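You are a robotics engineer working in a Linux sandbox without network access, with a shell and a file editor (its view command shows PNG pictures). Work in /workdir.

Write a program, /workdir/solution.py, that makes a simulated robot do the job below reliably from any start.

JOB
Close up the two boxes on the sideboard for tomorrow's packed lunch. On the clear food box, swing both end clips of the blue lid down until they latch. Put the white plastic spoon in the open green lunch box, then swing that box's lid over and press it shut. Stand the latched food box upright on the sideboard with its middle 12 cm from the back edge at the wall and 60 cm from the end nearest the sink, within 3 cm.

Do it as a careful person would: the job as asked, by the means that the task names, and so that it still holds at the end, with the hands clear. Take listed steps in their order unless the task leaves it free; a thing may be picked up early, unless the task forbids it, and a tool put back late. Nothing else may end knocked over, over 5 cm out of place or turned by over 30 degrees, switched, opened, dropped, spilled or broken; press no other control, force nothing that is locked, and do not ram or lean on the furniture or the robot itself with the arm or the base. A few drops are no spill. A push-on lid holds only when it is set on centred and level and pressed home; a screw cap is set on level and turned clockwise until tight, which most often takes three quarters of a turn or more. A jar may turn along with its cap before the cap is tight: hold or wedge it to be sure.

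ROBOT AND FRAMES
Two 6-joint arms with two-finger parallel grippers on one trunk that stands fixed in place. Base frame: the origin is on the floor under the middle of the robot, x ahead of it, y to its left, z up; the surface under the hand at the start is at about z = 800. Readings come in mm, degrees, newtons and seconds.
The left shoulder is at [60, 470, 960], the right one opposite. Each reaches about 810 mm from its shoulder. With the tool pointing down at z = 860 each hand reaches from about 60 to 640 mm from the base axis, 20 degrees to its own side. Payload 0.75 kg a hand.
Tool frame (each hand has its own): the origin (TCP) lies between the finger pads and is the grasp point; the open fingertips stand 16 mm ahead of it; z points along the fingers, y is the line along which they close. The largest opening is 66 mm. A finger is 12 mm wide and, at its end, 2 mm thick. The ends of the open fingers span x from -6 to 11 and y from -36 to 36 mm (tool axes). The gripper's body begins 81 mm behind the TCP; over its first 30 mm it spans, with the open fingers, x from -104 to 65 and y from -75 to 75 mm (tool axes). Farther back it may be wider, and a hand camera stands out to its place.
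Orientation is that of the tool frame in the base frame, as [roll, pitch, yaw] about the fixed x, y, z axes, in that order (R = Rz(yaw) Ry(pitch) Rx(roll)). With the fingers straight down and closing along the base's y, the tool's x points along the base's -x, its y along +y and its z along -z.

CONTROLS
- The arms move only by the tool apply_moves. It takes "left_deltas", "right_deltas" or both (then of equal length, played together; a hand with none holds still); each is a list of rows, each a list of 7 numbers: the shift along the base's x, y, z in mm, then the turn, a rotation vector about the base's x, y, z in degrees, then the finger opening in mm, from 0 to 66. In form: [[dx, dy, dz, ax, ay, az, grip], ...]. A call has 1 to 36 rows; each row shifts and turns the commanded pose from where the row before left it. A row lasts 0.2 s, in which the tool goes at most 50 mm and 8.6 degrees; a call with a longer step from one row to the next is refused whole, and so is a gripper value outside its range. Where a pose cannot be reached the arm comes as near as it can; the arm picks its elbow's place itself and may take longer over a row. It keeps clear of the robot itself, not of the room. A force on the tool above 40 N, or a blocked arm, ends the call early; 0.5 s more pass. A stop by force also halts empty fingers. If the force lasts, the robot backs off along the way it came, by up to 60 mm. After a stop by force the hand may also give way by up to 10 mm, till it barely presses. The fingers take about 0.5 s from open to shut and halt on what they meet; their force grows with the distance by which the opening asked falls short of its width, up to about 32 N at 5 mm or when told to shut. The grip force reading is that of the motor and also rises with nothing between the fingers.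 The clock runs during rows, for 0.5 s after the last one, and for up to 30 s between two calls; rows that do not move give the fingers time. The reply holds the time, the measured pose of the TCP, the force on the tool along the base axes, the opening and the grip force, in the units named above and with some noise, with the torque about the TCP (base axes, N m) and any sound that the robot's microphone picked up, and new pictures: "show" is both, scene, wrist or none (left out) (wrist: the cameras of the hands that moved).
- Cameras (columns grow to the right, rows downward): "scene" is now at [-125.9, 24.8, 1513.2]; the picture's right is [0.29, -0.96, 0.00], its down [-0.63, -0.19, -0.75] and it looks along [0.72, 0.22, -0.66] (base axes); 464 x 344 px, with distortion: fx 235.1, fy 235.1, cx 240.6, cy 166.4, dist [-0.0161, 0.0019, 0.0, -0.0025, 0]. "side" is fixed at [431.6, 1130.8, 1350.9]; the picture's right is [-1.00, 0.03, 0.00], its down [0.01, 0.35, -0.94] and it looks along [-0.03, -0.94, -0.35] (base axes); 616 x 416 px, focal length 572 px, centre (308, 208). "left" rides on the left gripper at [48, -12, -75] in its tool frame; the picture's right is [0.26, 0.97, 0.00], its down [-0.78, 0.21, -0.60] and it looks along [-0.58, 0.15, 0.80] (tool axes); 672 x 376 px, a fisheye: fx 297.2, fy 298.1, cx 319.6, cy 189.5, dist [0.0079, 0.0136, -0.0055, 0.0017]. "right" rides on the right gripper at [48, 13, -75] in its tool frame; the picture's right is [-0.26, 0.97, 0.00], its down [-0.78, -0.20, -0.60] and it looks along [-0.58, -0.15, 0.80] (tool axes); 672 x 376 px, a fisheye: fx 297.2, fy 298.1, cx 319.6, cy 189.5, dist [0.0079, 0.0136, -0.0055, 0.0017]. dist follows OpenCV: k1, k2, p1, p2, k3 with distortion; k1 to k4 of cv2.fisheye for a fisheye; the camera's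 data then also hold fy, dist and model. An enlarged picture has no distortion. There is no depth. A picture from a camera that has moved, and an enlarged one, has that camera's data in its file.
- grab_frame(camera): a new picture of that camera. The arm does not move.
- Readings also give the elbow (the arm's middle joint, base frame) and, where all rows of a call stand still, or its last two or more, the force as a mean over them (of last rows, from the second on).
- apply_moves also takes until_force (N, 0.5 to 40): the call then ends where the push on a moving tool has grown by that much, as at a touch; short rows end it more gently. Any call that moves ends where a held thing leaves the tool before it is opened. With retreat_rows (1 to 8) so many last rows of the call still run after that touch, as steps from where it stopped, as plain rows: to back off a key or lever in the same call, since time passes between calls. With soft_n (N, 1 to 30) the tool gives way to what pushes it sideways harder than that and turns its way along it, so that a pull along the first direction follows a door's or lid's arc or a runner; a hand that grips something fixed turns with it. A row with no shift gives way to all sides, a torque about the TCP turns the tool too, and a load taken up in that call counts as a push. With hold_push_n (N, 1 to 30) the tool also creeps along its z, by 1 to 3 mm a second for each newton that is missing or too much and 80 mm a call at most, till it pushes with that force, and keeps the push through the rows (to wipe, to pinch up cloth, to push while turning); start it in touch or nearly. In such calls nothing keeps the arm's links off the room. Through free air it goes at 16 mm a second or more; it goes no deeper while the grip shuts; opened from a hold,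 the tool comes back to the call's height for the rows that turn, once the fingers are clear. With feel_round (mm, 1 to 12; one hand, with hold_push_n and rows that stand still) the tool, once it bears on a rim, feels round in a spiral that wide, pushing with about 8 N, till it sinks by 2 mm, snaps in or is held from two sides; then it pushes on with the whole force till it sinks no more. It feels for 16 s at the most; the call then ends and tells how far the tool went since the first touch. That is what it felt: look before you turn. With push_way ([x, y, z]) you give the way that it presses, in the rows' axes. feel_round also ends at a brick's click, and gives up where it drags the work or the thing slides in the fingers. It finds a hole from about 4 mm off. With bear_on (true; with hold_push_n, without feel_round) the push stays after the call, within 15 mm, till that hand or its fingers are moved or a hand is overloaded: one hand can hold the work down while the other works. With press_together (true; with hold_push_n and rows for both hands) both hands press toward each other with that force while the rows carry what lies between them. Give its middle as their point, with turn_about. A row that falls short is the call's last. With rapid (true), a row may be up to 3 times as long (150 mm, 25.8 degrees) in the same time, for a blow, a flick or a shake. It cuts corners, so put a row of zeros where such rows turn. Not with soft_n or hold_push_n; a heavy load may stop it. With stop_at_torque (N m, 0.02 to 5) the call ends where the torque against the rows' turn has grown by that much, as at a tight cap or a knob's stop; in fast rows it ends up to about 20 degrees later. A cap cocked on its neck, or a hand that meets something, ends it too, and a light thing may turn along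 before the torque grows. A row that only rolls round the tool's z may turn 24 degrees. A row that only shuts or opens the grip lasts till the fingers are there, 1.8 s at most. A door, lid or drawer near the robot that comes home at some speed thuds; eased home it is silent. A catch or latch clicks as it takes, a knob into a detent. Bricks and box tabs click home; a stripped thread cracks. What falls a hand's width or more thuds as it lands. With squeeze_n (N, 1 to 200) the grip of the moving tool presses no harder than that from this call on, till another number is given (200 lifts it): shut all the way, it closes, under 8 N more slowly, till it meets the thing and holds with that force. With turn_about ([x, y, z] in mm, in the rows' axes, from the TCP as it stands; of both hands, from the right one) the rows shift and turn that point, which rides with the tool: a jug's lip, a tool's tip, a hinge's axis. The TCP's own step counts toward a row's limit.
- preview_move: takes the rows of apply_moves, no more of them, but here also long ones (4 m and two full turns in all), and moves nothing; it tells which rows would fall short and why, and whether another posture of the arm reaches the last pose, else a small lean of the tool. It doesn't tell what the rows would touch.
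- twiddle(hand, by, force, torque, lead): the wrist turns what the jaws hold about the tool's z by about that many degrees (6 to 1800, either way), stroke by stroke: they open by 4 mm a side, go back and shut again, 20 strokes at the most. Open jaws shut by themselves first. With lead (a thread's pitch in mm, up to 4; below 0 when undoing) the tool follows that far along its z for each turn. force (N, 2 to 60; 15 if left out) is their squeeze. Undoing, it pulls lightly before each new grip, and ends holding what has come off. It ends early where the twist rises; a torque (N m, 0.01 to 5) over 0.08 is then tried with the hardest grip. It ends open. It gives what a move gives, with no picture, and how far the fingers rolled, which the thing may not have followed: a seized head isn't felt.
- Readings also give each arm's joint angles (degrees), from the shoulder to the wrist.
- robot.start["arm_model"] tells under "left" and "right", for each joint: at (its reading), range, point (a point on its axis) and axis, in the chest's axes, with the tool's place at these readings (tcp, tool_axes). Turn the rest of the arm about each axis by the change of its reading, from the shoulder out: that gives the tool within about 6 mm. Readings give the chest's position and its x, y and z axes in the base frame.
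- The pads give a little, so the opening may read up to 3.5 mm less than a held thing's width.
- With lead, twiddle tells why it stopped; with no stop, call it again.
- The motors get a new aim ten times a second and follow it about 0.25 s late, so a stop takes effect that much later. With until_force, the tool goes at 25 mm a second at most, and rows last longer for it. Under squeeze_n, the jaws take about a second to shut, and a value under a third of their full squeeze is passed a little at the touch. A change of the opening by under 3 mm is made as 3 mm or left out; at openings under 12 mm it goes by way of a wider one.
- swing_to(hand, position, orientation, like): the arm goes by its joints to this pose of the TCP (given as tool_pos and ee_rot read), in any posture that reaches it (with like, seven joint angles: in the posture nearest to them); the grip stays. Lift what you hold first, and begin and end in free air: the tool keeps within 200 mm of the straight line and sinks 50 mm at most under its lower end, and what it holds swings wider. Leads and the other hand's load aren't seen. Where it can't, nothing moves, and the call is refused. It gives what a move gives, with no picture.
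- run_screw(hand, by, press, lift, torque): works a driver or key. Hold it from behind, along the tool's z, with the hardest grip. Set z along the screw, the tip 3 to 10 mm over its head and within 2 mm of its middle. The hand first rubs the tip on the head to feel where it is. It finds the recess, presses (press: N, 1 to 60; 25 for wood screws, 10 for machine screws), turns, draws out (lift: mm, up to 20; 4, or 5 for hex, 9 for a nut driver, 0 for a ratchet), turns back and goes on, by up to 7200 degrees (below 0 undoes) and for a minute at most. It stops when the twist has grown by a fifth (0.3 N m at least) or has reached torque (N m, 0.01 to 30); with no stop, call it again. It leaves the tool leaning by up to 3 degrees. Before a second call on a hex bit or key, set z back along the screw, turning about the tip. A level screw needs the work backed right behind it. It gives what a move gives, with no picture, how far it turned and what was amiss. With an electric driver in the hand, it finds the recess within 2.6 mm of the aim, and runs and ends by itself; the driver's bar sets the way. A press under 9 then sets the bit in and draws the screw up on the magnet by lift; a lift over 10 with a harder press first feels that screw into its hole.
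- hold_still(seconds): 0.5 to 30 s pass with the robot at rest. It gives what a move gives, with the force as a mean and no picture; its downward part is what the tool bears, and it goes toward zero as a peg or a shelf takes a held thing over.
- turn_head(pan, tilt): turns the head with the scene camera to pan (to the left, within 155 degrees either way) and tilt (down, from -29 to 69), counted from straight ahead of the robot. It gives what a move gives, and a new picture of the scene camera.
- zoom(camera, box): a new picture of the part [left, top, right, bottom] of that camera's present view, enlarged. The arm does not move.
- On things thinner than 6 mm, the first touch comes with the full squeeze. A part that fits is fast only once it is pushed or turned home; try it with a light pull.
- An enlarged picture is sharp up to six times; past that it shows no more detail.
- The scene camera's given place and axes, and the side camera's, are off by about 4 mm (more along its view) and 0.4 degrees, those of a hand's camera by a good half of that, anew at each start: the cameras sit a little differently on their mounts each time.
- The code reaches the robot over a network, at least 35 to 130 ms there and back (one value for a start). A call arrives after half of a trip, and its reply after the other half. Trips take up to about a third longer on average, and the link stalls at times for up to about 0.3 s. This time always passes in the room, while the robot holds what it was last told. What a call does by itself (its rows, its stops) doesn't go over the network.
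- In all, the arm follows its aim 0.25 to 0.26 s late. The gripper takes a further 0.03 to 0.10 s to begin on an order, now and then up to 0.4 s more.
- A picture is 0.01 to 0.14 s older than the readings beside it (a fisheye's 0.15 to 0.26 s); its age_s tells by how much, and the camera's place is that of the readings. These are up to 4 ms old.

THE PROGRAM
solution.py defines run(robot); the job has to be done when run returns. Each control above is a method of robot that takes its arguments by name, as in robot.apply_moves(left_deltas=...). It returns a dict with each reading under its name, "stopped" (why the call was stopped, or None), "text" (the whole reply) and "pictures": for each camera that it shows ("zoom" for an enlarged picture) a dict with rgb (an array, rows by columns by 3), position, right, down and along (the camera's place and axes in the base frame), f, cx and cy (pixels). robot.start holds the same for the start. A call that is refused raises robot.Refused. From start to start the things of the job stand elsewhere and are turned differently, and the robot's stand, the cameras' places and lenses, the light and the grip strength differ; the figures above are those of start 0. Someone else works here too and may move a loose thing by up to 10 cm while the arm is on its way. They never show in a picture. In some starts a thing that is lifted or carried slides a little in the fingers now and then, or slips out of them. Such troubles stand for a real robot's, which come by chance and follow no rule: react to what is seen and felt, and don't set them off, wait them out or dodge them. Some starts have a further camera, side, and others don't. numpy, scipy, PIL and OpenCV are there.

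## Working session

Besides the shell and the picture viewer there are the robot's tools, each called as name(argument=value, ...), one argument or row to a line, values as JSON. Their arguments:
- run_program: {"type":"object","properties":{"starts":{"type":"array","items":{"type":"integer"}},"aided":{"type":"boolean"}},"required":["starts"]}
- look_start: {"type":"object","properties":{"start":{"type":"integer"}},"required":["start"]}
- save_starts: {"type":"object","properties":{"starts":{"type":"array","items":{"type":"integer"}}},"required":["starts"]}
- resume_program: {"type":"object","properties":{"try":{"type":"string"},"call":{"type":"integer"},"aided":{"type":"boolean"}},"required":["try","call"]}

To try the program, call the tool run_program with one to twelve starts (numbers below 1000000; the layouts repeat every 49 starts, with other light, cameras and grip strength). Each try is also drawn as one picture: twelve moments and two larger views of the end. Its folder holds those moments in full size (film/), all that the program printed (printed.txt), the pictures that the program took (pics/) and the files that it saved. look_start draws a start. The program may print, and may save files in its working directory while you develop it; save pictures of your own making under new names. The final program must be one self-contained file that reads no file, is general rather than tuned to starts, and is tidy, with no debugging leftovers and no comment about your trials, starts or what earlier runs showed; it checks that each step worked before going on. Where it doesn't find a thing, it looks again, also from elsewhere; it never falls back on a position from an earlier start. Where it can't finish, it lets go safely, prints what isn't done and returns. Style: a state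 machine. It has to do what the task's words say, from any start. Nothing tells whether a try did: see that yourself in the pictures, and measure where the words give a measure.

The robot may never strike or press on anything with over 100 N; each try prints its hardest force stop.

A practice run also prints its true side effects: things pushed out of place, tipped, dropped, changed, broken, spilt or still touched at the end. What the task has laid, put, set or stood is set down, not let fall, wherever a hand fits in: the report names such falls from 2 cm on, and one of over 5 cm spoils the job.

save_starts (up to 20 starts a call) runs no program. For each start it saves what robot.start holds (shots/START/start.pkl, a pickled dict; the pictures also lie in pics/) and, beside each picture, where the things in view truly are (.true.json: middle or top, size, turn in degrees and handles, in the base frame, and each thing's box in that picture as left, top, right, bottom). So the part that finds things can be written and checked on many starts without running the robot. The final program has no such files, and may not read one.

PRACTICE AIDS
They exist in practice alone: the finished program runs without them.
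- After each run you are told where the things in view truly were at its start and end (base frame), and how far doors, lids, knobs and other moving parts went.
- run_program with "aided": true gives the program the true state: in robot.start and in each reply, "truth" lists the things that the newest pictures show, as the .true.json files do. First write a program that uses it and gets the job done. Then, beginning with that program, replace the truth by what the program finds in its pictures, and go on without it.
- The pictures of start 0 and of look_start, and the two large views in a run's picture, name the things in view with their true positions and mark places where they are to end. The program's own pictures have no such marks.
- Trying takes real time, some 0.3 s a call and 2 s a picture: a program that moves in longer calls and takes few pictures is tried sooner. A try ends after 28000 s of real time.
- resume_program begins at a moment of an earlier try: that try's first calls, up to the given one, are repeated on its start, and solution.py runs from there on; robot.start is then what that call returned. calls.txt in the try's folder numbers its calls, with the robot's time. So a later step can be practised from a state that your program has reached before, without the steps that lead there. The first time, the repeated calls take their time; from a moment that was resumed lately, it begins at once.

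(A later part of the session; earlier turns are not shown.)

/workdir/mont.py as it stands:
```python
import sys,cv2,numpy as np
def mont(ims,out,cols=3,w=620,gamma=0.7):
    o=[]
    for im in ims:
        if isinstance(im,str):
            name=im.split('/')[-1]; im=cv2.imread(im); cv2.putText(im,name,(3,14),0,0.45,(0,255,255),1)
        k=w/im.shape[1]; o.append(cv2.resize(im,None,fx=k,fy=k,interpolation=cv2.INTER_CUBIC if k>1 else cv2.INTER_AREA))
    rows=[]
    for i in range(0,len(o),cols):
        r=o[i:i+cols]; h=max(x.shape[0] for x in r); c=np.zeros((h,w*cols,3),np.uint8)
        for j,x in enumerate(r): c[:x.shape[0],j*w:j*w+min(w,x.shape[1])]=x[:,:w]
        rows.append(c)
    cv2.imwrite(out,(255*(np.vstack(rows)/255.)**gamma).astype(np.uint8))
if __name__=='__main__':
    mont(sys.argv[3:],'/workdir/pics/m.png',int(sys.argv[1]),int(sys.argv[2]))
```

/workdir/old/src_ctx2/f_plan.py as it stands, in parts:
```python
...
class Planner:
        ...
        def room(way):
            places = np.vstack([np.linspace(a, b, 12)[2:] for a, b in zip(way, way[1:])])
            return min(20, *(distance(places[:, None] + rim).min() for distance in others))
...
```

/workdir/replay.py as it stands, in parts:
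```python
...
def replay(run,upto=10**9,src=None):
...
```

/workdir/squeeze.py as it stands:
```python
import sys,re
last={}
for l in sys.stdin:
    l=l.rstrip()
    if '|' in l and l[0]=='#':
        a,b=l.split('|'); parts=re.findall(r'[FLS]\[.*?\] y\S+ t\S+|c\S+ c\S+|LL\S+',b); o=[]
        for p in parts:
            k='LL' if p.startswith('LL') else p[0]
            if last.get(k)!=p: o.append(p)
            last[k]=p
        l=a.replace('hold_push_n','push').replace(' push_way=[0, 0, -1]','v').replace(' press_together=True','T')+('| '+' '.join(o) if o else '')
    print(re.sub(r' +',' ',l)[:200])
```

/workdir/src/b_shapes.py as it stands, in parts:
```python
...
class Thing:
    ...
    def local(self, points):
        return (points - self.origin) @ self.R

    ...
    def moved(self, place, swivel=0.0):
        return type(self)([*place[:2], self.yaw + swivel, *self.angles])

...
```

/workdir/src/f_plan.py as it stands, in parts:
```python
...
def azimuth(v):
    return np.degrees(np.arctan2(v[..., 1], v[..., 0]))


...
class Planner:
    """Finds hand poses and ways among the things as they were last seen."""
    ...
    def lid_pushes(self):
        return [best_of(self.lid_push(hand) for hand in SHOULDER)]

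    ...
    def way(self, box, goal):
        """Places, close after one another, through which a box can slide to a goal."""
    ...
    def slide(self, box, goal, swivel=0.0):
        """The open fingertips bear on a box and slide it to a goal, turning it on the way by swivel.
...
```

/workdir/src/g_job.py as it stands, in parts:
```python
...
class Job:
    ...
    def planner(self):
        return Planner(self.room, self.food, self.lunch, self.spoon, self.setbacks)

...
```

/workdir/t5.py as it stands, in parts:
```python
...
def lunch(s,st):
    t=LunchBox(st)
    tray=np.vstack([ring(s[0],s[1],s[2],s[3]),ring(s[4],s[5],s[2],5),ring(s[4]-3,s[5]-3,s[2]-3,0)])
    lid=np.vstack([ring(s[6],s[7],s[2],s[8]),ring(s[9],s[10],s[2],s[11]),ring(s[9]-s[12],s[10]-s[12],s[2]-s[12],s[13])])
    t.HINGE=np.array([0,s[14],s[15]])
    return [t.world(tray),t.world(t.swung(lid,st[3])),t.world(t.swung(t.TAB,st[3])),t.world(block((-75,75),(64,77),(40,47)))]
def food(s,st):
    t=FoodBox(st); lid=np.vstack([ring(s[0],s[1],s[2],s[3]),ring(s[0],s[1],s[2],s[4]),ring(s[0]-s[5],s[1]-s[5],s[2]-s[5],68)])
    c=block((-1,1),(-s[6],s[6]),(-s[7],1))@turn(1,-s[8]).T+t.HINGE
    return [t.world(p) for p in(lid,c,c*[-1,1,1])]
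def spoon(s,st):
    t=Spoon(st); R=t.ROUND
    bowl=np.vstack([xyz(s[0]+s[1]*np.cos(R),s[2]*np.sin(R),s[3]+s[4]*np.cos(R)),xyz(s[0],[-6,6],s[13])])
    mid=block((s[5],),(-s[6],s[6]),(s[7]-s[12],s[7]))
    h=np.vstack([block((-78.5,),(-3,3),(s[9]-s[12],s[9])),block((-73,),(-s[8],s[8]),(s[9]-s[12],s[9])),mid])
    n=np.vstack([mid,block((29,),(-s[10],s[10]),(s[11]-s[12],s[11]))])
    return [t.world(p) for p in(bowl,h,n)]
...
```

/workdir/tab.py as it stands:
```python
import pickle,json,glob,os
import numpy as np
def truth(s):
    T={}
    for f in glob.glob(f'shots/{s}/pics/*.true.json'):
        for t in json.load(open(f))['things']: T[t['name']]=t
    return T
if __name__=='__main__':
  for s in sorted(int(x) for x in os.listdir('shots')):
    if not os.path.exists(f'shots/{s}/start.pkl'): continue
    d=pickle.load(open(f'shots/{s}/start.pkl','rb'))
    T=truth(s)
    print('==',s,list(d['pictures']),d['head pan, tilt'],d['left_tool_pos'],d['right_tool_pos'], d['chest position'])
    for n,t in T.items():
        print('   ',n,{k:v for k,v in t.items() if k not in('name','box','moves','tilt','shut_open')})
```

```bash
cd /workdir && cat src/a_kin.py src/b_shapes.py
```

```text
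"""Latch the food box, pack the spoon, shut the lunch box and stand the food box in its place.

Lengths are in mm and angles in degrees, in the robot's base frame unless said otherwise.
"""
import re
from collections import Counter
from contextlib import suppress
from copy import copy
from dataclasses import dataclass, field
from itertools import product

import cv2
import numpy as np
from scipy.ndimage import binary_fill_holes, distance_transform_edt, map_coordinates
from scipy.optimize import least_squares
from scipy.spatial.transform import Rotation

TOP = 800.0                                 # height of the sideboard
FROM_WALL, FROM_SINK_END = 120.0, 600.0     # where the food box is to stand
UP = np.array([0.0, 0.0, 1.0])


class Retry(Exception):
    """A step has not worked; the things are to be looked at again."""


# ---------------------------------------------------------------- geometry and kinematics

def unit(v):
    return v / np.linalg.norm(v, axis=-1, keepdims=True)


def wrap(angle):
    return (angle + 180) % 360 - 180


def turn(axis, angle):
    """Rotation matrices about x (0), y (1) or z (2)."""
    a = np.radians(np.asarray(angle, float))
    i, j = (axis + 1) % 3, (axis + 2) % 3
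    R = np.zeros(a.shape + (3, 3))
    R[..., axis, axis] = 1
    R[..., i, i] = R[..., j, j] = np.cos(a)
    R[..., j, i] = np.sin(a)
    R[..., i, j] = -np.sin(a)
    return R


def from_vector(v):
    return Rotation.from_rotvec(np.radians(v)).as_matrix()


def to_vector(R):
    return np.degrees(Rotation.from_matrix(R).as_rotvec())


def transposed(R):
    return np.swapaxes(R, -1, -2)


def turned(R, v):
    return (R @ np.asarray(v, float)[..., None])[..., 0]


def xyz(x, y, z):
    return np.stack(np.broadcast_arrays(x, y, z), -1).astype(float)


def grid(*values):
    """All combinations of the values, one array for each kind."""
    return np.array(list(product(*values)), float).T


def pointing(azimuth, tilt, roll=0.0):
    """The tool pointing down, its tip swung out by tilt toward azimuth; at roll 0 the camera hangs below."""
    return turn(2, azimuth) @ turn(1, 180 - np.asarray(tilt)) @ turn(2, roll)


SHOULDER = {"left": np.array([60.0, 470.0, 960.0]), "right": np.array([60.0, -470.0, 960.0])}
UPPER_ARM, FOREARM, HAND = 305.85, 300.0, 199.7
REACH = 602.0       # the farthest that a wrist is sent from its shoulder
# Joints: base, upper arm from the vertical, elbow, forearm roll, wrist bend, tool roll.
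# The limits keep off the stretched elbow and the straight wrist.
JOINT_LOW = np.array([-120.0, -60, 17, -115, 17, -170])
JOINT_HIGH = np.array([120.0, 80, 150, 115, 120, 170])
JOINT_PLAY = np.array([0.17, 0.85, 0.46, 0.2, 0.2, 0.2])     # how far friction lets each joint trail


def forward(hand, q):
    """Elbow, wrist, TCP and tool axes for joint angles."""
    upper = turn(2, q[..., 0]) @ turn(1, q[..., 1])
    fore = upper @ turn(1, q[..., 2])
    R = fore @ turn(2, q[..., 3]) @ turn(1, q[..., 4]) @ turn(2, q[..., 5])
    elbow = SHOULDER[hand] + UPPER_ARM * upper[..., 2]
    wrist = elbow + FOREARM * fore[..., 2]
    return elbow, wrist, wrist + HAND * R[..., 2], R


def inverse(hand, p, R):
    """Joint angles for tool poses; a pose out of reach gives a straight elbow."""
    w = p - HAND * R[..., 2] - SHOULDER[hand]
    out, span = np.hypot(w[..., 0], w[..., 1]), np.linalg.norm(w, axis=-1)
    elbow = np.arccos(np.clip((span ** 2 - UPPER_ARM ** 2 - FOREARM ** 2) / (2 * UPPER_ARM * FOREARM), -1, 1))
    lean = np.arctan2(out, w[..., 2]) - np.arctan2(FOREARM * np.sin(elbow), UPPER_ARM + FOREARM * np.cos(elbow))
    base = np.arctan2(w[..., 1], w[..., 0])
    M = transposed(turn(2, np.degrees(base)) @ turn(1, np.degrees(lean + elbow))) @ R
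    wrist = (np.arctan2(M[..., 1, 2], M[..., 0, 2]), np.arccos(np.clip(M[..., 2, 2], -1, 1)),
             np.arctan2(M[..., 2, 1], -M[..., 2, 0]))
    return np.degrees(np.stack([base, lean, elbow, *wrist], -1))


def joint_slack(q):
    """Degrees left to the nearest joint limit."""
    return np.minimum(q - JOINT_LOW, JOINT_HIGH - q).min(-1)


# ---------------------------------------------------------------- shapes

def block(xs, ys, zs):
    return grid(xs, ys, zs).T


def ring(half_x, half_y, radius, z):
    """Points round a level rectangle with rounded corners."""
    a = np.radians(np.concatenate([np.linspace(0, 90, 6) + k for k in (0, 90, 180, 270)]))
    sx, sy = np.repeat([1, -1, -1, 1], 6), np.repeat([1, 1, -1, -1], 6)
    return xyz(sx * (half_x - radius) + radius * np.cos(a), sy * (half_y - radius) + radius * np.sin(a), z)


def slab_distance(points, half_x, half_y, radius, low, high):
    """Signed distance to an upright box with rounded corners."""
    flat = np.abs(points[..., :2]) - [half_x - radius, half_y - radius]
    side = np.linalg.norm(np.maximum(flat, 0), axis=-1) + np.minimum(flat.max(-1), 0) - radius
    level = np.maximum(low - points[..., 2], points[..., 2] - high)
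    return np.hypot(np.maximum(side, 0), np.maximum(level, 0)) + np.minimum(np.maximum(side, level), 0)


def hand_parts(gap):
    """Convex parts of a gripper in its tool frame: fingers and their slides first, then the body."""
    finger = np.vstack([block((-3, 9), (0, 2.5), (16,)), block((-18, 26), (0, 22), (-44,))]) + [0, gap / 2, 0]
    slide = block((-21, 30), (0, 25), (-84, -45)) + [0, gap / 2, 0]
    return [finger, finger * [1, -1, 1], slide, slide * [1, -1, 1],
            block((-22, 32), (-75, 75), (-108, -81)), block((-108, -56), (-23, 23), (-140, -82)),
            block((36, 65), (-22, 22), (-98, -72)), block((-30, 30), (-30, 30), (-200, -108))]


def hand_points(gap):
    """Points over the gripper's surface; each part is a frustum on four lower and four upper corners."""
    points = []
    for part in hand_parts(gap):
        corners = part[np.lexsort((part[:, 1], part[:, 0], part[:, 2]))].reshape(2, 2, 2, 3)
        counts = np.ceil(np.ptp(part, axis=0)[[2, 0, 1]] / (11 if part[:, 2].max() > 0 else 24)).astype(int)
        t = grid(*(np.linspace(0, 1, n + 1) for n in counts)).T
        t = t[((t == 0) | (t == 1)).any(1)]
        weights = np.stack([1 - t, t], -1)
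        points.append(np.einsum("ni,nj,nk,ijkd->nd", weights[:, 0], weights[:, 1], weights[:, 2], corners))
    return np.vstack(points)


def arm_parts(arm):
    """Convex parts of a whole arm as it stands, the fingers first."""
    elbow, wrist = forward(arm.name, arm.q)[:2]
    bulk = block((-42, 42), (-42, 42), (-42, 55))
    links = [np.vstack([a + bulk, b + bulk]) for a, b in ((wrist, elbow), (elbow, SHOULDER[arm.name]))]
    return [part @ arm.R.T + arm.p for part in hand_parts(arm.gap)] + links


class Thing:
    """A thing on the sideboard; its state is x, y, yaw and the angles of its hinges."""

    def __init__(self, state):
        self.state = np.array(state, float)
        self.origin = np.array([*self.state[:2], TOP])
        self.yaw, self.angles = self.state[2], self.state[3:]
        self.R = turn(2, self.yaw)

    def world(self, points):
        return np.asarray(points, float) @ self.R.T + self.origin

    def local(self, points):
        return (points - self.origin) @ self.R

    def parts(self):
        return [self.world(part) for part in self.shape()]

    def moved(self, place, swivel=0.0):
        return type(self)([*place[:2], self.yaw + swivel, *self.angles])

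    def bulk(self):
        """Points along a box's edges and round its foot."""
        edges = np.vstack([np.linspace(part, np.roll(part, 1, 0), 4).reshape(-1, 3) for part in self.parts()])
        return np.vstack([edges, self.world(self.FOOT)])


class FoodBox(Thing):
    """Its x runs from clip to clip; the outline that is looked for is that of the blue lid."""

    name = "food box"
    guesses = [(yaw, a, a) for yaw in range(0, 180, 15) for a in (100, 0)]
    limits, least_overlap = (0, 100), 0.88
    HINGE, CLIP, LID_TOP = np.array([86.5, 0, 63]), 22.5, 68.0
    LID = np.vstack([ring(84.5, 49, 27.5, 50.8), ring(84.5, 49, 27.5, 65.5), ring(81.5, 46, 24.5, LID_TOP)])
    FOOT = ring(78, 43, 24, 5)

    def shape(self):
        flap, hook = block((-1, 1), (-25.5, 25.5), (-self.CLIP, 1)), block((-7, 0), (-21, 21), (-19, -17))
        return [self.LID] + [(part @ turn(1, -angle).T + self.HINGE) * [end, 1, 1]
                             for end, angle in zip((-1, 1), self.angles) for part in (flap, hook)]

    def spots(self):
        """Where fingertips may bear to slide the box."""
        return block((0,), range(-24, 25, 12), (self.LID_TOP,))

    def distance(self, points):
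        local = self.local(points)
        reach = self.HINGE[0] + self.CLIP * np.sin(np.radians(min(self.angles.max(), 90)))
        return np.minimum(slab_distance(local, 85, 50, 28, 0, 68), slab_distance(local, reach, 25, 1, 50, 67))

    @staticmethod
    def mask(rgb):
        return colour_mask(rgb, 2)


class LunchBox(Thing):
    """Its x runs along the hinge, which lies on its +y side."""

    name = "lunch box"
    guesses = [(yaw, a) for yaw in range(0, 360, 15) for a in (105, 70, 0)]
    limits, least_overlap = (0, 105), 0.88
    HINGE, RIM, LID_TOP = np.array([0, 72.0, 43]), 43.0, 71.5
    LID_DOWN = 1.0      # a lid that is well past the upright falls to this angle
    FOOT = ring(98.7, 62.9, 24, 5)
    TRAY = np.vstack([ring(105, 69, 24, RIM), FOOT, ring(95.7, 59.9, 21, 0)])
    LID = np.vstack([ring(105, 69, 24, RIM), ring(101.9, 65.8, 24, 66.2), ring(92, 56, 14, LID_TOP)])
    TAB = block((-27, 27), (-74, -67), (46, 52))
    KNUCKLE = block((-75, 75), (64, 77), (40, 47))

    def swung(self, points, angle):
        """Points of the shut lid, carried along to where it is open by an angle."""
        return turned(turn(0, -np.asarray(angle)), points - self.HINGE) + self.HINGE

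    def shape(self):
        return [self.TRAY, self.KNUCKLE, self.swung(self.LID, self.angles[0]), self.swung(self.TAB, self.angles[0])]

    def spots(self):
        """Where fingertips may bear to slide the box: on its floor while it is open, else on its lid."""
        if self.angles[0] > 15:
            return block((-40, 0, 40), range(-36, 37, 12), (4,))
        return block((-40, 0, 40), (-30, 0, 30), (self.LID_TOP,))

    @staticmethod
    def outside(local):
        """How far points lie outside the tray's inner walls, seen from above."""
        return slab_distance(local, 98, 62, 22, -500, 500)

    def near_walls(self, eye):
        """The parts of the tray's wall that stand between an eye and its floor."""
        rim = self.world(ring(101, 65, 22, self.RIM))
        return [np.array([a, b, a - self.RIM * UP, b - self.RIM * UP]) for a, b in zip(rim, np.roll(rim, -1, 0))
                if np.cross(b - a, eye - a)[2] < 0]

    def contains(self, spoon):
        return self.outside(self.local(np.vstack(spoon.parts()))).max() < 8

    def tray_distance(self, points):
        local = self.local(points)
        return np.maximum(slab_distance(local, 105, 69, 24, 0, self.RIM), -self.outside(local))

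    def lid_distance(self, points, angle):
        local = (self.local(points) - self.HINGE) @ turn(0, -angle) + self.HINGE
        shell = np.maximum(slab_distance(local, 101, 65, 20, 46, 68) - 3, -slab_distance(local, 101, 65, 22, -500, 68))
        return np.minimum(shell, slab_distance(local + [0, 70, 0], 27, 4, 1, 43, 52))

    def distance(self, points):
        return np.minimum(self.tray_distance(points), self.lid_distance(points, self.angles[0]))

    @staticmethod
    def mask(rgb):
        return colour_mask(rgb, 1)


class Spoon(Thing):
    """Its x runs from the handle to the bowl."""

    name = "spoon"
    guesses = [(yaw,) for yaw in range(0, 360, 8)]
    limits, least_overlap = (0, 0), 0.72
    ROUND = np.radians(np.arange(0, 360, 20))
    BOWL = np.vstack([xyz(52 + 27.5 * np.cos(ROUND), 17.2 * np.sin(ROUND), 9.5 + np.cos(ROUND)), xyz(52, [-6, 6], 1)])
    WAIST = block((-20,), (-4.7, 4.7), (6, 8))
    HANDLE = np.vstack([block((-78.5,), (-3, 3), (0, 2)), block((-73,), (-6.8, 6.8), (0, 2)), WAIST])
    NECK = np.vstack([WAIST, block((29,), (-3, 3), (9.5, 11.5))])

    def shape(self):
        return [self.BOWL, self.HANDLE, self.NECK]

    def distance(self, points):
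        return slab_distance(self.local(points), 79, 14, 12, 0, 12)

    @staticmethod
    def mask(rgb):
        return white_mask(rgb)
```

```bash
cd /workdir && cat src/d_zroom.py src/e_arm.py; cat replay.py t14.py build.sh show.sh brief.py
```

```text
def wood_mask(camera, things):
    """Where a picture has the sideboard's reddish colour, which is sampled round the things on it."""
    image = smooth(camera.rgb)
    redness = (image[..., 0] - image[..., 1]) / (image[..., 0] + image[..., 1] + 8)
    around = xyz(*grid(range(-150, 151, 15), range(-150, 151, 15)), 0)
    samples = np.array([camera.sample(redness, thing.origin + around) for thing in things])
    wood = np.median(samples[samples != 0])
    return redness > 0.4 * wood + 0.6 * np.median(redness[redness < wood - 0.04])


def commonest(values):
    """The middle of the densest 10 mm of some values, and how many lie there."""
    near = np.abs(values[:, None] - values) < 5
    best = near[near.sum(1).argmax()]
    return values[best].mean(), best.sum()


class Room(Thing):
    """The sideboard, framed at the corner of its back edge (x = 0) and its sink end (y = 0)."""

    DEPTH, CELL = 420, 10.0
    MAP_CORNER = np.array([-DEPTH, -1100.0, 0])
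    clutter = None

    @classmethod
    def find(cls, camera, things, blockers):
        xs, ys = np.arange(150, 1100, 2.0), np.arange(-500, 900, 2.0)
        plane = xyz(xs[:, None], ys, TOP)
        wood = (camera.sample(wood_mask(camera, things).astype(float), plane) > 0.5).astype(np.uint8)
        wood = max(patches(cv2.morphologyEx(wood, cv2.MORPH_OPEN, np.ones((7, 7), np.uint8)), 1), key=np.sum, default=None)
        if wood is None:
            return None
        covered = grown(silhouette([*blockers, *(part for thing in things for part in thing.parts())], camera), 3)
        free = camera.sample((~covered).astype(float), plane) > 0.5
        back = np.array([plane[np.flatnonzero(line)[-1], j] for j, line in enumerate(wood.T)
                         if line.any() and free[np.flatnonzero(line)[-1], j]])[::3]
        end = np.array([plane[i, np.flatnonzero(line)[-1]] for i, line in enumerate(wood)
                        if line.any() and free[i, np.flatnonzero(line)[-1]]])
        if min(len(back), len(end)) < 40:
            return None
        yaw = max(np.arange(-20, 20.1, 0.5), key=lambda a: commonest(back @ turn(2, a)[:, 0])[1])
        depth = back @ turn(2, yaw)[:, 0]
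        back = back[np.abs(depth - commonest(depth)[0]) < 7]
        R = turn(2, -np.degrees(np.arctan(np.polyfit(back[:, 1], back[:, 0], 1)[0])))
        x = (back @ R[:, 0]).mean() + 5         # the wood mask ends a little short of the wall
        end = end[np.abs(end @ R[:, 0] - x + 200) < 180]
        if len(back) < 30 or len(end) < 30:
            return None
        y, count = commonest(end @ R[:, 1])
        return cls([*(R @ [x, y, 0])[:2], to_vector(R)[2]]) if count >= 25 else None

    def map_clutter(self, camera, things, blockers):
        """What is neither wood, nor smooth wall, nor a thing of the job is taken to stand on the top."""
        light = np.log(cv2.GaussianBlur(camera.rgb.astype(np.float32), (0, 0), 1.2).mean(2) + 15)
        even = np.hypot(*np.gradient(light)) < 0.016
        labels = cv2.connectedComponents(even.astype(np.uint8), connectivity=4)[1]
        pixels = camera.project(self.world(xyz(0, *grid(range(-1000, 0, 40), (260, 300))))).astype(int)
        pixels = np.clip(pixels, 0, np.array(labels.shape[::-1]) - 1)
        wall = even & np.isin(labels, labels[pixels[:, 1], pixels[:, 0]])
        known = [np.vstack([part, part * [1, 1, 0] + TOP * UP]) for thing in things for part in thing.parts()]
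        solid = ~(wood_mask(camera, things) | grown(wall, 2) | grown(silhouette([*known, *blockers], camera), 3))
        solid = cv2.morphologyEx(solid.astype(np.uint8), cv2.MORPH_OPEN, np.ones((5, 5), np.uint8)).astype(float)
        cells = self.MAP_CORNER + self.CELL * np.moveaxis(np.indices((43, 116, 32)), 0, -1)
        column = np.cumprod(camera.sample(solid, self.world(cells)) > 0.5, axis=2) > 0
        on_top = (cells[..., 0] > 20 - self.DEPTH) & (cells[..., 0] < -20) & (cells[..., 1] < -20)
        lowered = np.roll(column & (cells[..., 2] >= 60), -6, axis=2)       # a thing's far side shows above its near one
        filled = on_top & (lowered | column[..., 2:3] & (cells[..., 2] <= 50)) & (cells[..., 2] <= 180)
        filled[0, 0, 0] = True
        self.clutter = self.CELL * distance_transform_edt(~filled) - 20

    def bears(self, thing):
        x, y, _ = self.local(thing.origin)
        return -self.DEPTH - 20 < x < 10 and y < 20

    def goal(self):
        return self.world([-FROM_WALL, -FROM_SINK_END, 0])

    def distance(self, points):
        """To the wall, the cupboard over the sideboard, its handles and the other things on the top."""
        local = self.local(points)
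        fixed = np.minimum.reduce([-local[..., 0], slab_distance(local + [0, 700, 0], 340, 405, 1, 452, 2000),
                                   slab_distance(local + [0, 700, 0], 385, 60, 1, 480, 2000)])
        cells = (local - self.MAP_CORNER) / self.CELL
        inside = np.clip(cells, 0, np.array(self.clutter.shape) - 1)
        other = map_coordinates(self.clutter, np.moveaxis(inside, -1, 0), order=1)
        return np.minimum(fixed, other + self.CELL * np.linalg.norm(cells - inside, axis=-1))


# ---------------------------------------------------------------- moving the arms

class Arm:
    """One arm: its readings, and the rows that take it along a path in spite of its joints' friction."""

    def __init__(self, name, reply):
        self.name = name
        self.grip = 66.0
        self.lag = np.zeros(6)      # by how much each joint's command runs ahead of it
        self.offset = np.zeros(6)   # by what further shift and turn the wrist's command stands off
        self.error = np.zeros(6)    # by what shift and turn the hand truly stands off its reading
        self.read(reply)
        self.aim, self.told = self.q, (self.p, self.R)

    def read(self, reply):
        self.p = np.array(reply[f"{self.name}_tool_pos"], float)
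        self.R = Rotation.from_euler("xyz", reply[f"{self.name}_ee_rot"], degrees=True).as_matrix()
        self.q = inverse(self.name, self.p, self.R)
        self.gap = reply[f"{self.name}_finger_gap"]
        self.force = np.array(reply[f"{self.name}_force"], float)

    def command(self, pose):
        """The reading at which the hand truly has a pose, by the error that its camera last showed."""
        return pose[0] - self.error[:3], from_vector(self.error[3:]).T @ pose[1]

    def true_pose(self):
        return self.p + self.error[:3], from_vector(self.error[3:]) @ self.R

    def line(self, poses, step):
        """Joint angles, one set a row, along straight lines from the present aim through the poses."""
        p0, R0 = forward(self.name, self.aim)[2:]
        path = []
        for p, R in poses:
            swing = to_vector(R @ R0.T)
            n = int(np.ceil(max(np.linalg.norm(p - p0) / step, np.linalg.norm(swing) / 5, 0.1)))
            t = np.arange(1, n + 1)[:, None] / n
            path.extend(inverse(self.name, p0 + t * (p - p0), from_vector(t * swing) @ R0))
            p0, R0 = p, R
        return path

    def sweep(self, postures):
        """Joint angles, one set a row, from the present aim through the postures."""
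        q0, path = self.aim, []
        for q in postures:
            p, R = forward(self.name, np.linspace(q0, q, 13))[2:]
            shift = np.linalg.norm(np.diff(p, axis=0), axis=1).max()
            swing = np.linalg.norm(to_vector(R[1:] @ transposed(R[:-1])), axis=1).max()
            n = int(np.ceil(12 * max(shift / 32, swing / 6.5, np.abs(q - q0).max() / 90, 0.01)))
            path.extend(np.linspace(q0, q, n + 1)[1:])
            q0 = q
        return path

    def order(self, q):
        """The pose to ask for so that the joints come to some angles, or as near as the arm reaches."""
        _, wrist, _, R = forward(self.name, q + self.lag)
        shift, swing = self.offset.reshape(2, 3) @ turn(2, -q[0])
        out, R = wrist + shift - SHOULDER[self.name], from_vector(swing) @ R
        return SHOULDER[self.name] + out * min(1, REACH / np.linalg.norm(out)) + HAND * R[:, 2], R

    def take_stock(self):
        """Make the readings the aim, and learn how far the command stands off them."""
        self.aim = self.q
        (p0, R0), (_, wrist, _, R) = self.told, forward(self.name, self.q + self.lag)
        self.offset = (np.array([p0 - HAND * R0[:, 2] - wrist, to_vector(R0 @ R.T)]) @ turn(2, self.q[0])).ravel()

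    def rows(self, path, lead):
        """The rows for a path; each joint's command runs ahead of it by its play, or by the share lead of it."""
        (p0, R0), rows, anchor = self.told, [], self.aim.copy()
        self.lag = self.lag * (lead > 0)
        for q in path:
            moving = np.abs(q - anchor) > 0.08
            self.lag = np.where(moving & (self.lag * (q - anchor) <= 0), lead * JOINT_PLAY * np.sign(q - anchor), self.lag)
            anchor = np.where(moving, q, anchor)
            p, R = self.order(q)
            shift, swing = p - p0, to_vector(R @ R0.T)
            n = int(max(np.linalg.norm(shift) / 49, np.linalg.norm(swing) / 8.5)) + 1
            rows += [[*(shift / n).tolist(), *(swing / n).tolist(), self.grip]] * n
            p0, R0, self.aim = p, R, q
        return rows

    def played(self, rows):
        """Keep count of the commanded pose."""
        for row in rows:
            self.told = self.told[0] + row[:3], from_vector(row[3:6]) @ self.told[1]

    def still(self):
        return [0.0] * 6 + [self.grip]


class Body:
    """The robot's controls, with the newest readings and what the microphone has picked up."""

    def __init__(self, robot):
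        self.robot = robot
        self.arms = {name: Arm(name, robot.start) for name in SHOULDER}
        self.clicks = 0
        self.head = None

    def call(self, control, **arguments):
        reply = getattr(self.robot, control)(**arguments)
        if "left_tool_pos" in reply:
            for arm in self.arms.values():
                arm.read(reply)
        self.clicks += sum(line.count("click") for line in reply["text"].splitlines() if "heard" in line)
        return reply

    def follow(self, paths, loaded=False, rest=2, lead=1.0, **options):
        """Play joint paths on one arm or both; tells whether they ran to their end.

        An arm that is loaded stands off its aim, so its readings do not replace the aim.
        """
        rows = {arm: arm.rows(path, lead) for arm, path in paths.items()}
        count = max(map(len, rows.values())) + rest
        rows = {arm: some + [arm.still()] * (count - len(some)) for arm, some in rows.items()}
        for first in range(0, count, 36):
            reply = self.call("apply_moves", **{f"{arm.name}_deltas": rows[arm][first:first + 36] for arm in rows}, **options)
            reset = "is now the measured one" in reply["text"]
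            short = re.search(r"out of reach.*?row (\d+)", reply["text"])
            stopped = bool(reply["stopped"] or short)
            for arm in paths:
                arm.played(rows[arm][first:first + (int(short[1]) if short else 36)])
            if stopped or reset:
                break
        for arm in paths:
            if reset:
                arm.told, arm.lag = (arm.p, arm.R), JOINT_PLAY * [0, 1, 1, 0, 0, 0]
            elif "hold_push_n" in options:      # the command has crept down to about here
                arm.told = xyz(*arm.told[0][:2], arm.p[2] - 14), arm.told[1]
            if reset or stopped or not loaded:
                arm.take_stock()
        return not stopped

    def move(self, arm, *poses, step=20.0, **options):
        return self.follow({arm: arm.line(poses, step)}, **options)

    def settle(self, targets):
        """Correct arms in free air until they read the poses asked for."""
        for _ in range(4):
            off = {arm: arm.line([pose], 2) for arm, pose in targets.items() if np.linalg.norm(arm.p - pose[0]) > 2.2}
            if not off or not self.follow(off, lead=0.4):
                return

    def squeeze(self, ways, enough):
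        """Push with both hands, each its way and step by step, till enough() or till they push as hard as they may.

        Only the base joints turn, for they have little friction to add to the force that is read.
        An arm that would swing across its way just holds against the other.
        """
        swings = {arm: unit(np.cross(UP, arm.p - SHOULDER[arm.name])) @ unit(way) for arm, way in ways.items()}
        best = max(map(abs, swings.values()))
        steps = {arm: np.sign(swing) * np.eye(6)[0] for arm, swing in swings.items() if abs(swing) > 0.75 * best}
        for _ in range(14):
            paths = {arm: np.linspace(arm.aim, arm.aim + step / len(steps) ** 0.5, 3) for arm, step in steps.items()}
            if enough() or not self.follow(paths, loaded=True, lead=0, rest=1):
                return
            if min(np.linalg.norm(arm.force) for arm in paths) > 33:
                return

    def grip(self, arm, opening, **options):
        arm.grip = float(opening)
        self.call("apply_moves", **{f"{arm.name}_deltas": [arm.still()] * 3}, **options)

    def turn_head(self, way):
        if way != self.head:
            self.call("turn_head", **way)
            self.head = way

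    def picture(self, camera):
        return Camera(self.call("grab_frame", camera=camera)["pictures"][camera])

    def enlarged(self, camera, view, points):
        """An enlarged picture round some points, given the camera's whole view."""
        height, width = view.rgb.shape[:2]
        pixels = view.project(points)
        middle = (pixels.min(0) + pixels.max(0)) / 2
        size = np.array([width, height]) * np.clip(1.2 * (np.ptp(pixels, axis=0) / [width, height]).max(), 1 / 6, 1)
        corner = np.clip(middle - size / 2, 0, [width, height] - size)
        box = [int(v) for v in (*corner, *(corner + size))]
        return Camera(self.call("zoom", camera=camera, box=box)["pictures"]["zoom"], view.cast)

"""Replay a run's replies through the solution.py that made it; gives G (its globals) and job at the end or at call N."""
import pickle,sys,io,contextlib,numpy as np
np.set_printoptions(suppress=True,precision=1,linewidth=200)
class Stop(BaseException): pass
def replay(run,upto=10**9,src=None):
    log=pickle.load(open(run+'/log.pkl','rb')); G={'__name__':'sol'}
    import types; m=types.ModuleType('sol'); sys.modules['sol']=m; G=m.__dict__
    exec(compile(open(src or run+'/solution.py').read(),'sol','exec'),G)
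    class Fake:
        start=log[0][1]; n=0
        class Refused(Exception): pass
        def __getattr__(s,name):
            def g(**kw):
                s.n+=1
                if s.n>=len(log) or s.n>upto: raise Stop
                assert log[s.n][0][0]==name,(s.n,name,log[s.n][0][0])
                return log[s.n][1]
            return g
    job=G['Job'](Fake())
    with contextlib.redirect_stdout(io.StringIO()):
        try: job.run()
        except Stop: pass
    return G,job,log
from t7 import *
for s in (list(map(int,sys.argv[1:]))):
    R,F,L,S=world(s); P=Planner(R,F,L,S); t0=time.time(); o='%2d Fx%d y%4d'%(s,F.origin[0],L.yaw)
    pl=P.better_place(F,Planner.clips,28); P.food=F.moved(pl); c=P.clips()
    o+=' food %s %s'%((pl-F.origin)[:2].round(),[x and round(x.score) for x in c]); P.food=FoodBox([*pl[:2],F.yaw,0,0])
    P.spoon=Spoon([*L.world([0,-5,0])[:2],L.yaw+10]); pl=P.better_place(L,Planner.lid_pushes,22)
    sl=np.linalg.norm(pl-L.origin)>1 and P.slide(L,pl); P.lunch=L.moved(pl); p,=P.lid_pushes()
    o+=' lunch %s %s push %s'%((pl-L.origin)[:2].round(),d(sl) if sl else '',d(p))
    if p: o+=' facing %.2f'%(p.poses[0][1][:,2]@L.R@turn(0,-105)@-UP)
    P.spoon=None; P.lunch=LunchBox([*pl[:2],L.yaw,0])
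    if sl: o+=' back '+d(P.slide(P.lunch,L.origin))
    P.lunch=LunchBox([*L.state[:3],0]); o+=' stand '+d(P.slide(P.food,R.goal()))
    print(o,'%.0fs'%(time.time()-t0),flush=True)
#!/bin/bash
cd /workdir
cat src/[a-y]_*.py > solution.py
if [ "$1" != final ]; then cat src/rec.py >> solution.py; echo "run=recorded(run)" >> solution.py; [ -n "$2" ] && cat $2 >> solution.py; fi
python3 -c "import ast;ast.parse(open('solution.py').read())"
#!/bin/bash
# show.sh RUNDIR_PREFIX [from-pattern]
for d in /workdir/runs/$1*; do echo "##### $d"; grep -v "zoom\|grab_frame" $d/out.txt | sed -n "/${2:-.}/,\$p" | python3 /workdir/squeeze.py; done
"""One compact block per run: states, trouble, sounds, and the true end."""
import sys,glob,re,pickle,numpy as np
for d in sorted(sum([glob.glob('/workdir/runs/'+a+'*') for a in sys.argv[1:]],[])):
    o=[]; st=None; first=None; prev=''
    for l in open(d+'/out.txt'):
        l=l.strip()
        if l.startswith('=='): o.append(l[3:].replace('latch_clips','LATCH').replace('take_spoon','TAKE').replace('lay_spoon','LAY').replace('swing_lid','SWING').replace('press_lid','PRESS').replace('stand_food_box','STAND').replace('survey','S'))
        elif l.startswith('#'):
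            prev=l
            if '|' in l and 'F[' in l.split('|')[1]: st=l.split('|')[1]; first=first or st
        elif l.startswith('!'):
            m=re.search(r'hold_push_n=(\d+)',prev); n=prev.split()[0]
            t=l[2:].replace('heard: ','').replace('the force on the tool passed its limit at','F').replace('(the readings are from after the stop); the commanded pose is now the measured one','').replace('stopped in row','stop')
            o.append('<%s%s %s>'%(n,'p'+m.group(1) if m else '',t[:90].strip()))
        elif l.startswith(('Looking','Not done','The job','make room','off','push','Traceback','File','*')) or 'Error' in l: o.append('['+re.sub(r' +',' ',l.replace('np.float64',''))[:110]+']')
    print(d.split('/')[-1],' '.join(o)); 
    if st: print('    ',first,'\n    ',st)
```

```bash
cd /workdir && ls runs | tail -30; ls runs/027_start197; cat runs/027_start197/printed.txt | cut -c1-200 | tail -70
```

```text
020_start148
021_start106
022_start106
023_start106
024_start106
024_start108
024_start123
024_start127
024_start129
024_start133
025_start123
025_start127
025_start201
025_start202
025_start204
025_start205
025_start209
025_start221
025_start223
025_start225
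026_start221
027_start197
027_start199
027_start200
027_start203
027_start205
027_start207
027_start211
027_start212
027_start221
aligns.pkl
calls.txt
film
film.png
log.pkl
out.txt
pics
printed.txt
solution.py
```

```bash
cd /workdir && cat t7.py lib.py && ./show.sh 027_start197 "== swing" 2>/dev/null | cut -c1-220 | head -40
```

```text
from lib import *
from tab import truth
import os
def world(s):
    T=truth(s); T.setdefault('left food box clip',{'now':100}); T.setdefault('right food box clip',{'now':100})
    F,L,S=things_of(T); R=Room([*(F.origin[:2]+[247,620]),0])
    cells=R.MAP_CORNER+R.CELL*np.moveaxis(np.indices((43,116,32)),0,-1)
    f=((abs(cells[...,0]+75)<60)&(abs(cells[...,1]+80)<60)&(cells[...,2]<=75))|((abs(cells[...,0]+75)<60)&(abs(cells[...,1]+860)<70)&(cells[...,2]<=180))
    R.clutter=10*distance_transform_edt(~f)-20
    return R,F,L,S
def d(P,k=0):
    if not P: return '   --------      '
    R=P.poses[k][1]; return '%s%3.0f c%2.0f(%4.0f,%2.0f)'%(P.hand[0],P.score,P.clearance,azimuth(R[:,2]),np.degrees(np.arccos(-R[2,2])))
if __name__=='__main__':
  for s in (list(map(int,sys.argv[1:])) or sorted(int(x) for x in os.listdir('shots') if os.path.exists(f'shots/{x}/start.pkl'))):
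    R,F,L,S=world(s); P=Planner(R,F,L); t0=time.time()
    o='%2d y%4d clip %s %s'%(s,L.yaw,d(P.clip('left',1)),'')
    pk,g=P.spoon_move(S); o+=' pick '+d(pk)+' put '+d(pk and P.spoon_put(pk.hand,g))+(' %3d'%g[0] if g else '')
    push=best_of(P.lid_push(h) for h in SHOULDER); o+=' push '+d(push)
    if not push or push.score<15:
        o+=' pinch '+d(best_of(P.lid_pinch(h) for h in SHOULDER)); P.lunch=LunchBox([*L.state[:3],78]); o+=' then '+d(best_of(P.lid_push(h) for h in SHOULDER))
    P.lunch=LunchBox([*L.state[:3],2]); pass
    w=P.food_way(R.goal())
    print(o,'%.0fs'%(time.time()-t0),flush=True)
import glob,pickle,time,sys
for f in sorted(glob.glob('/workdir/src/[a-y]_*.py')): exec(compile(open(f).read(),f,'exec'))
from mont import mont
np.set_printoptions(suppress=True,precision=1,linewidth=200)
def truth_of(r):
    return {t['name']:t for t in r.get('truth',[]) if not(t['name']=='lid' and t['size'][0]<100)}
def things_of(T):
    f,l,s=T['food box'],T['lunch box'],T['plastic spoon']
    return FoodBox([*f['centre'][:2],f['yaw'],T['left food box clip']['now'],T['right food box clip']['now']]),LunchBox([*l['centre'][:2],l['yaw'],T['lunch box lid']['now']]),Spoon([*s['centre'][:2],s['yaw']])
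def drawn(C,parts,mask=None,k=1):
    im=C.rgb[:,:,::-1].copy()
    if mask is not None: im[mask&grown(~mask,1)]=(0,255,255)
    for u in C.project(outline(parts,C.position)@np.vstack(parts)): cv2.circle(im,(int(u[0]),int(u[1])),1,(0,0,255),-1)
    return im
##### /workdir/runs/027_start197
== swing_lid
#62 t120 l24 [251,475,1055] F[11,-1,6] g66 | F[517,-135,830] y90 t0 L[608,147,821] y-102 t0 S[620,144,810] y-101 t0 c0.0 c0.0 LL105.0
seen scene food box [ 529. -131. 90.4 0.9 3.9] 0.98 1.00
seen scene lunch box [620. 153.4 258.9 105. ] 0.98 1.00
make room lunch box [0. 0. 0.]
Looking again: the hands cannot get at the lunch box.
== swing_lid
seen scene food box [ 529. -131.1 90.3 0.6 4.3] 0.98 1.00
seen scene lunch box [620. 153.3 258.9 105. ] 0.98 1.00
make room lunch box [0. 0. 0.]
Looking again: the hands cannot get at the lunch box.
== swing_lid
seen scene food box [ 529. -131. 90.3 0.8 4.1] 0.98 1.00
seen scene lunch box [620. 153.3 259. 105. ] 0.98 1.00
make room lunch box [0. 0. 0.]
Looking again: the hands cannot get at the lunch box.
== swing_lid
seen scene food box [ 529. -131. 90.3 0.6 4.1] 0.98 1.00
seen scene lunch box [620. 153.4 258.9 105. ] 0.98 1.00
make room lunch box [0. 0. 0.]
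Looking again: the hands cannot get at the lunch box.
== swing_lid
seen scene food box [ 529. -130.9 90.3 1.2 3.8] 0.98 1.00
seen scene lunch box [620. 153.3 258.9 105. ] 0.98 1.00
make room lunch box [0. 0. 0.]
Looking again: the hands cannot get at the lunch box.
== swing_lid
seen scene food box [ 529. -131. 90.3 0.6 4.1] 0.98 1.00
seen scene lunch box [619.9 153.4 258.9 105. ] 0.98 1.00
make room lunch box [0. 0. 0.]
Looking again: the hands cannot get at the lunch box.
== swing_lid
seen scene food box [ 529. -131.1 90.3 0.5 4.2] 0.98 1.00
seen scene lunch box [620. 153.4 259. 105. ] 0.98 1.00
make room lunch box [0. 0. 0.]
Looking again: the hands cannot get at the lunch box.
== swing_lid
seen scene food box [ 529. -131. 90.2 0.8 4. ] 0.98 1.00
seen scene lunch box [620. 153.4 258.9 105. ] 0.98 1.00
```

View /workdir/runs/027_start197/film.png

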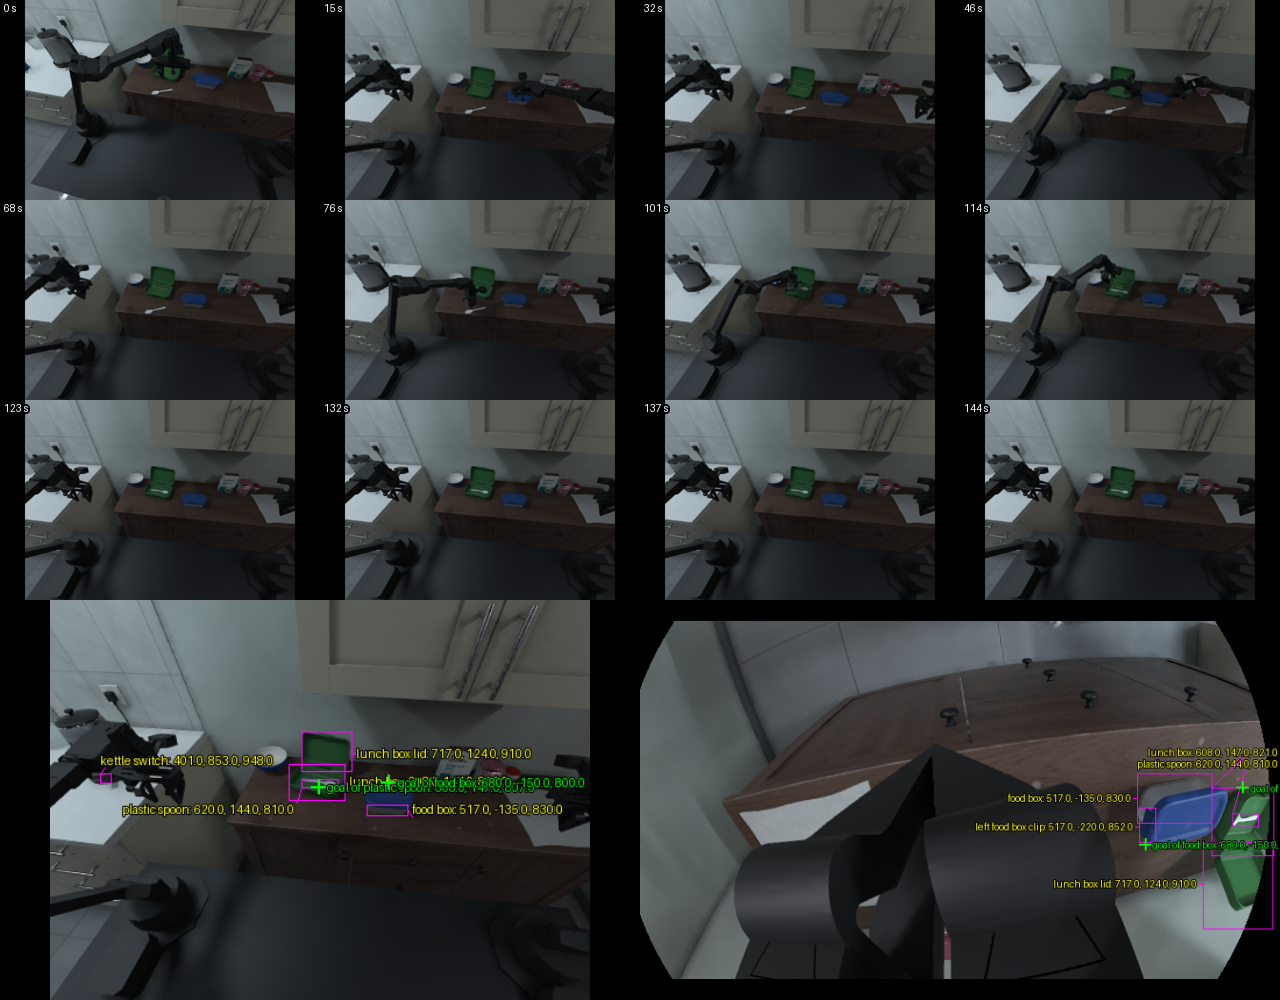

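```bash
cd /workdir && cat > t30.py <<'E'
from replay import *
import time,pickle
G,job,log=replay('runs/027_start197',66)
globals().update({k:v for k,v in G.items() if not k.startswith('__')})
print(job.room.state,job.food.state,job.lunch.state,job.spoon.state)
pickle.dump((job.room.state,job.room.clutter,job.food.state,job.lunch.state,job.spoon.state),open('w197.pkl','wb'))
def d(P,k=0):
    if not P: return '   --------      '
    R=P.poses[k][1]; return '%s%3.0f c%2.0f(%4.0f,%2.0f)'%(P.hand[0],P.score,P.clearance,azimuth(R[:,2]),np.degrees(np.arccos(-R[2,2])))
P=job.planner()
for dx in (0,-60,-90,-120,-150,-180):
    for dy in (-40,0,40,80):
        pl=job.lunch.origin+[dx,dy,0]
        Q=Planner(job.room,job.food,job.lunch.moved(pl))
        print(dx,dy,round(job.room.local(pl)[0]),'push',d(Q.lid_pushes()[0]),'way',P.way(job.lunch,pl) is not None,'slide',d(P.slide(job.lunch,pl)) if dx or dy else '',flush=True)
E
time python3 t30.py
```

```text
[809.  458.5   0.5] [ 529.  -131.    90.4    0.9    3.9] [620.  153.4 258.9 105. ] [633.5 147.5 259.7]
0 -40 -192 push    --------       way True slide l 17 c 6( -12,20)
0 0 -192 push    --------       way True slide 
0 40 -191 push    --------       way True slide l 18 c 7( -16,16)
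0 80 -191 push    --------       way False slide    --------      
-60 -40 -252 push    --------       way True slide l 18 c 7( -15,16)
-60 0 -252 push    --------       way True slide l 20 c 7( -12,20)
-60 40 -251 push    --------       way True slide l 19 c 9(  -9,16)
-60 80 -251 push    --------       way True slide l 18 c 7( -15,16)
-90 -40 -282 push    --------       way True slide l 17 c 7(  -7,16)
-90 0 -282 push    --------       way True slide l 19 c 8( -14,16)
-90 40 -281 push    --------       way True slide l 20 c 7( -10,20)
-90 80 -281 push    --------       way True slide l 17 c 6( -17,16)
-120 -40 -312 push    --------       way True slide l 19 c 6(  -9,20)
-120 0 -312 push    --------       way True slide l 18 c 7( -16,16)
-120 40 -311 push    --------       way True slide l 20 c 7( -12,20)
-120 80 -311 push    --------       way True slide l 18 c 8(  -8,16)
-150 -40 -342 push r  2 c12(  70,65) way True slide l 20 c 8( -11,20)
-150 0 -342 push l  6 c18( -83,75) way True slide l 17 c 7(  -8,16)
-150 40 -341 push l  8 c11( -79,65) way True slide l 19 c 8( -14,16)
-150 80 -341 push    --------       way True slide l 20 c10( -10,16)
-180 -40 -372 push r 16 c22(  87,75) way True slide l 19 c 9( -13,16)
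-180 0 -372 push l 16 c20( -85,65) way True slide l 19 c 7( -10,20)
-180 40 -371 push l 15 c21( -81,65) way True slide l 17 c 7( -16,16)
-180 80 -371 push l 13 c20( -92,65) way True slide l 20 c10( -12,16)
real	0m31.427s
user	0m31.204s
sys	0m0.324s
```

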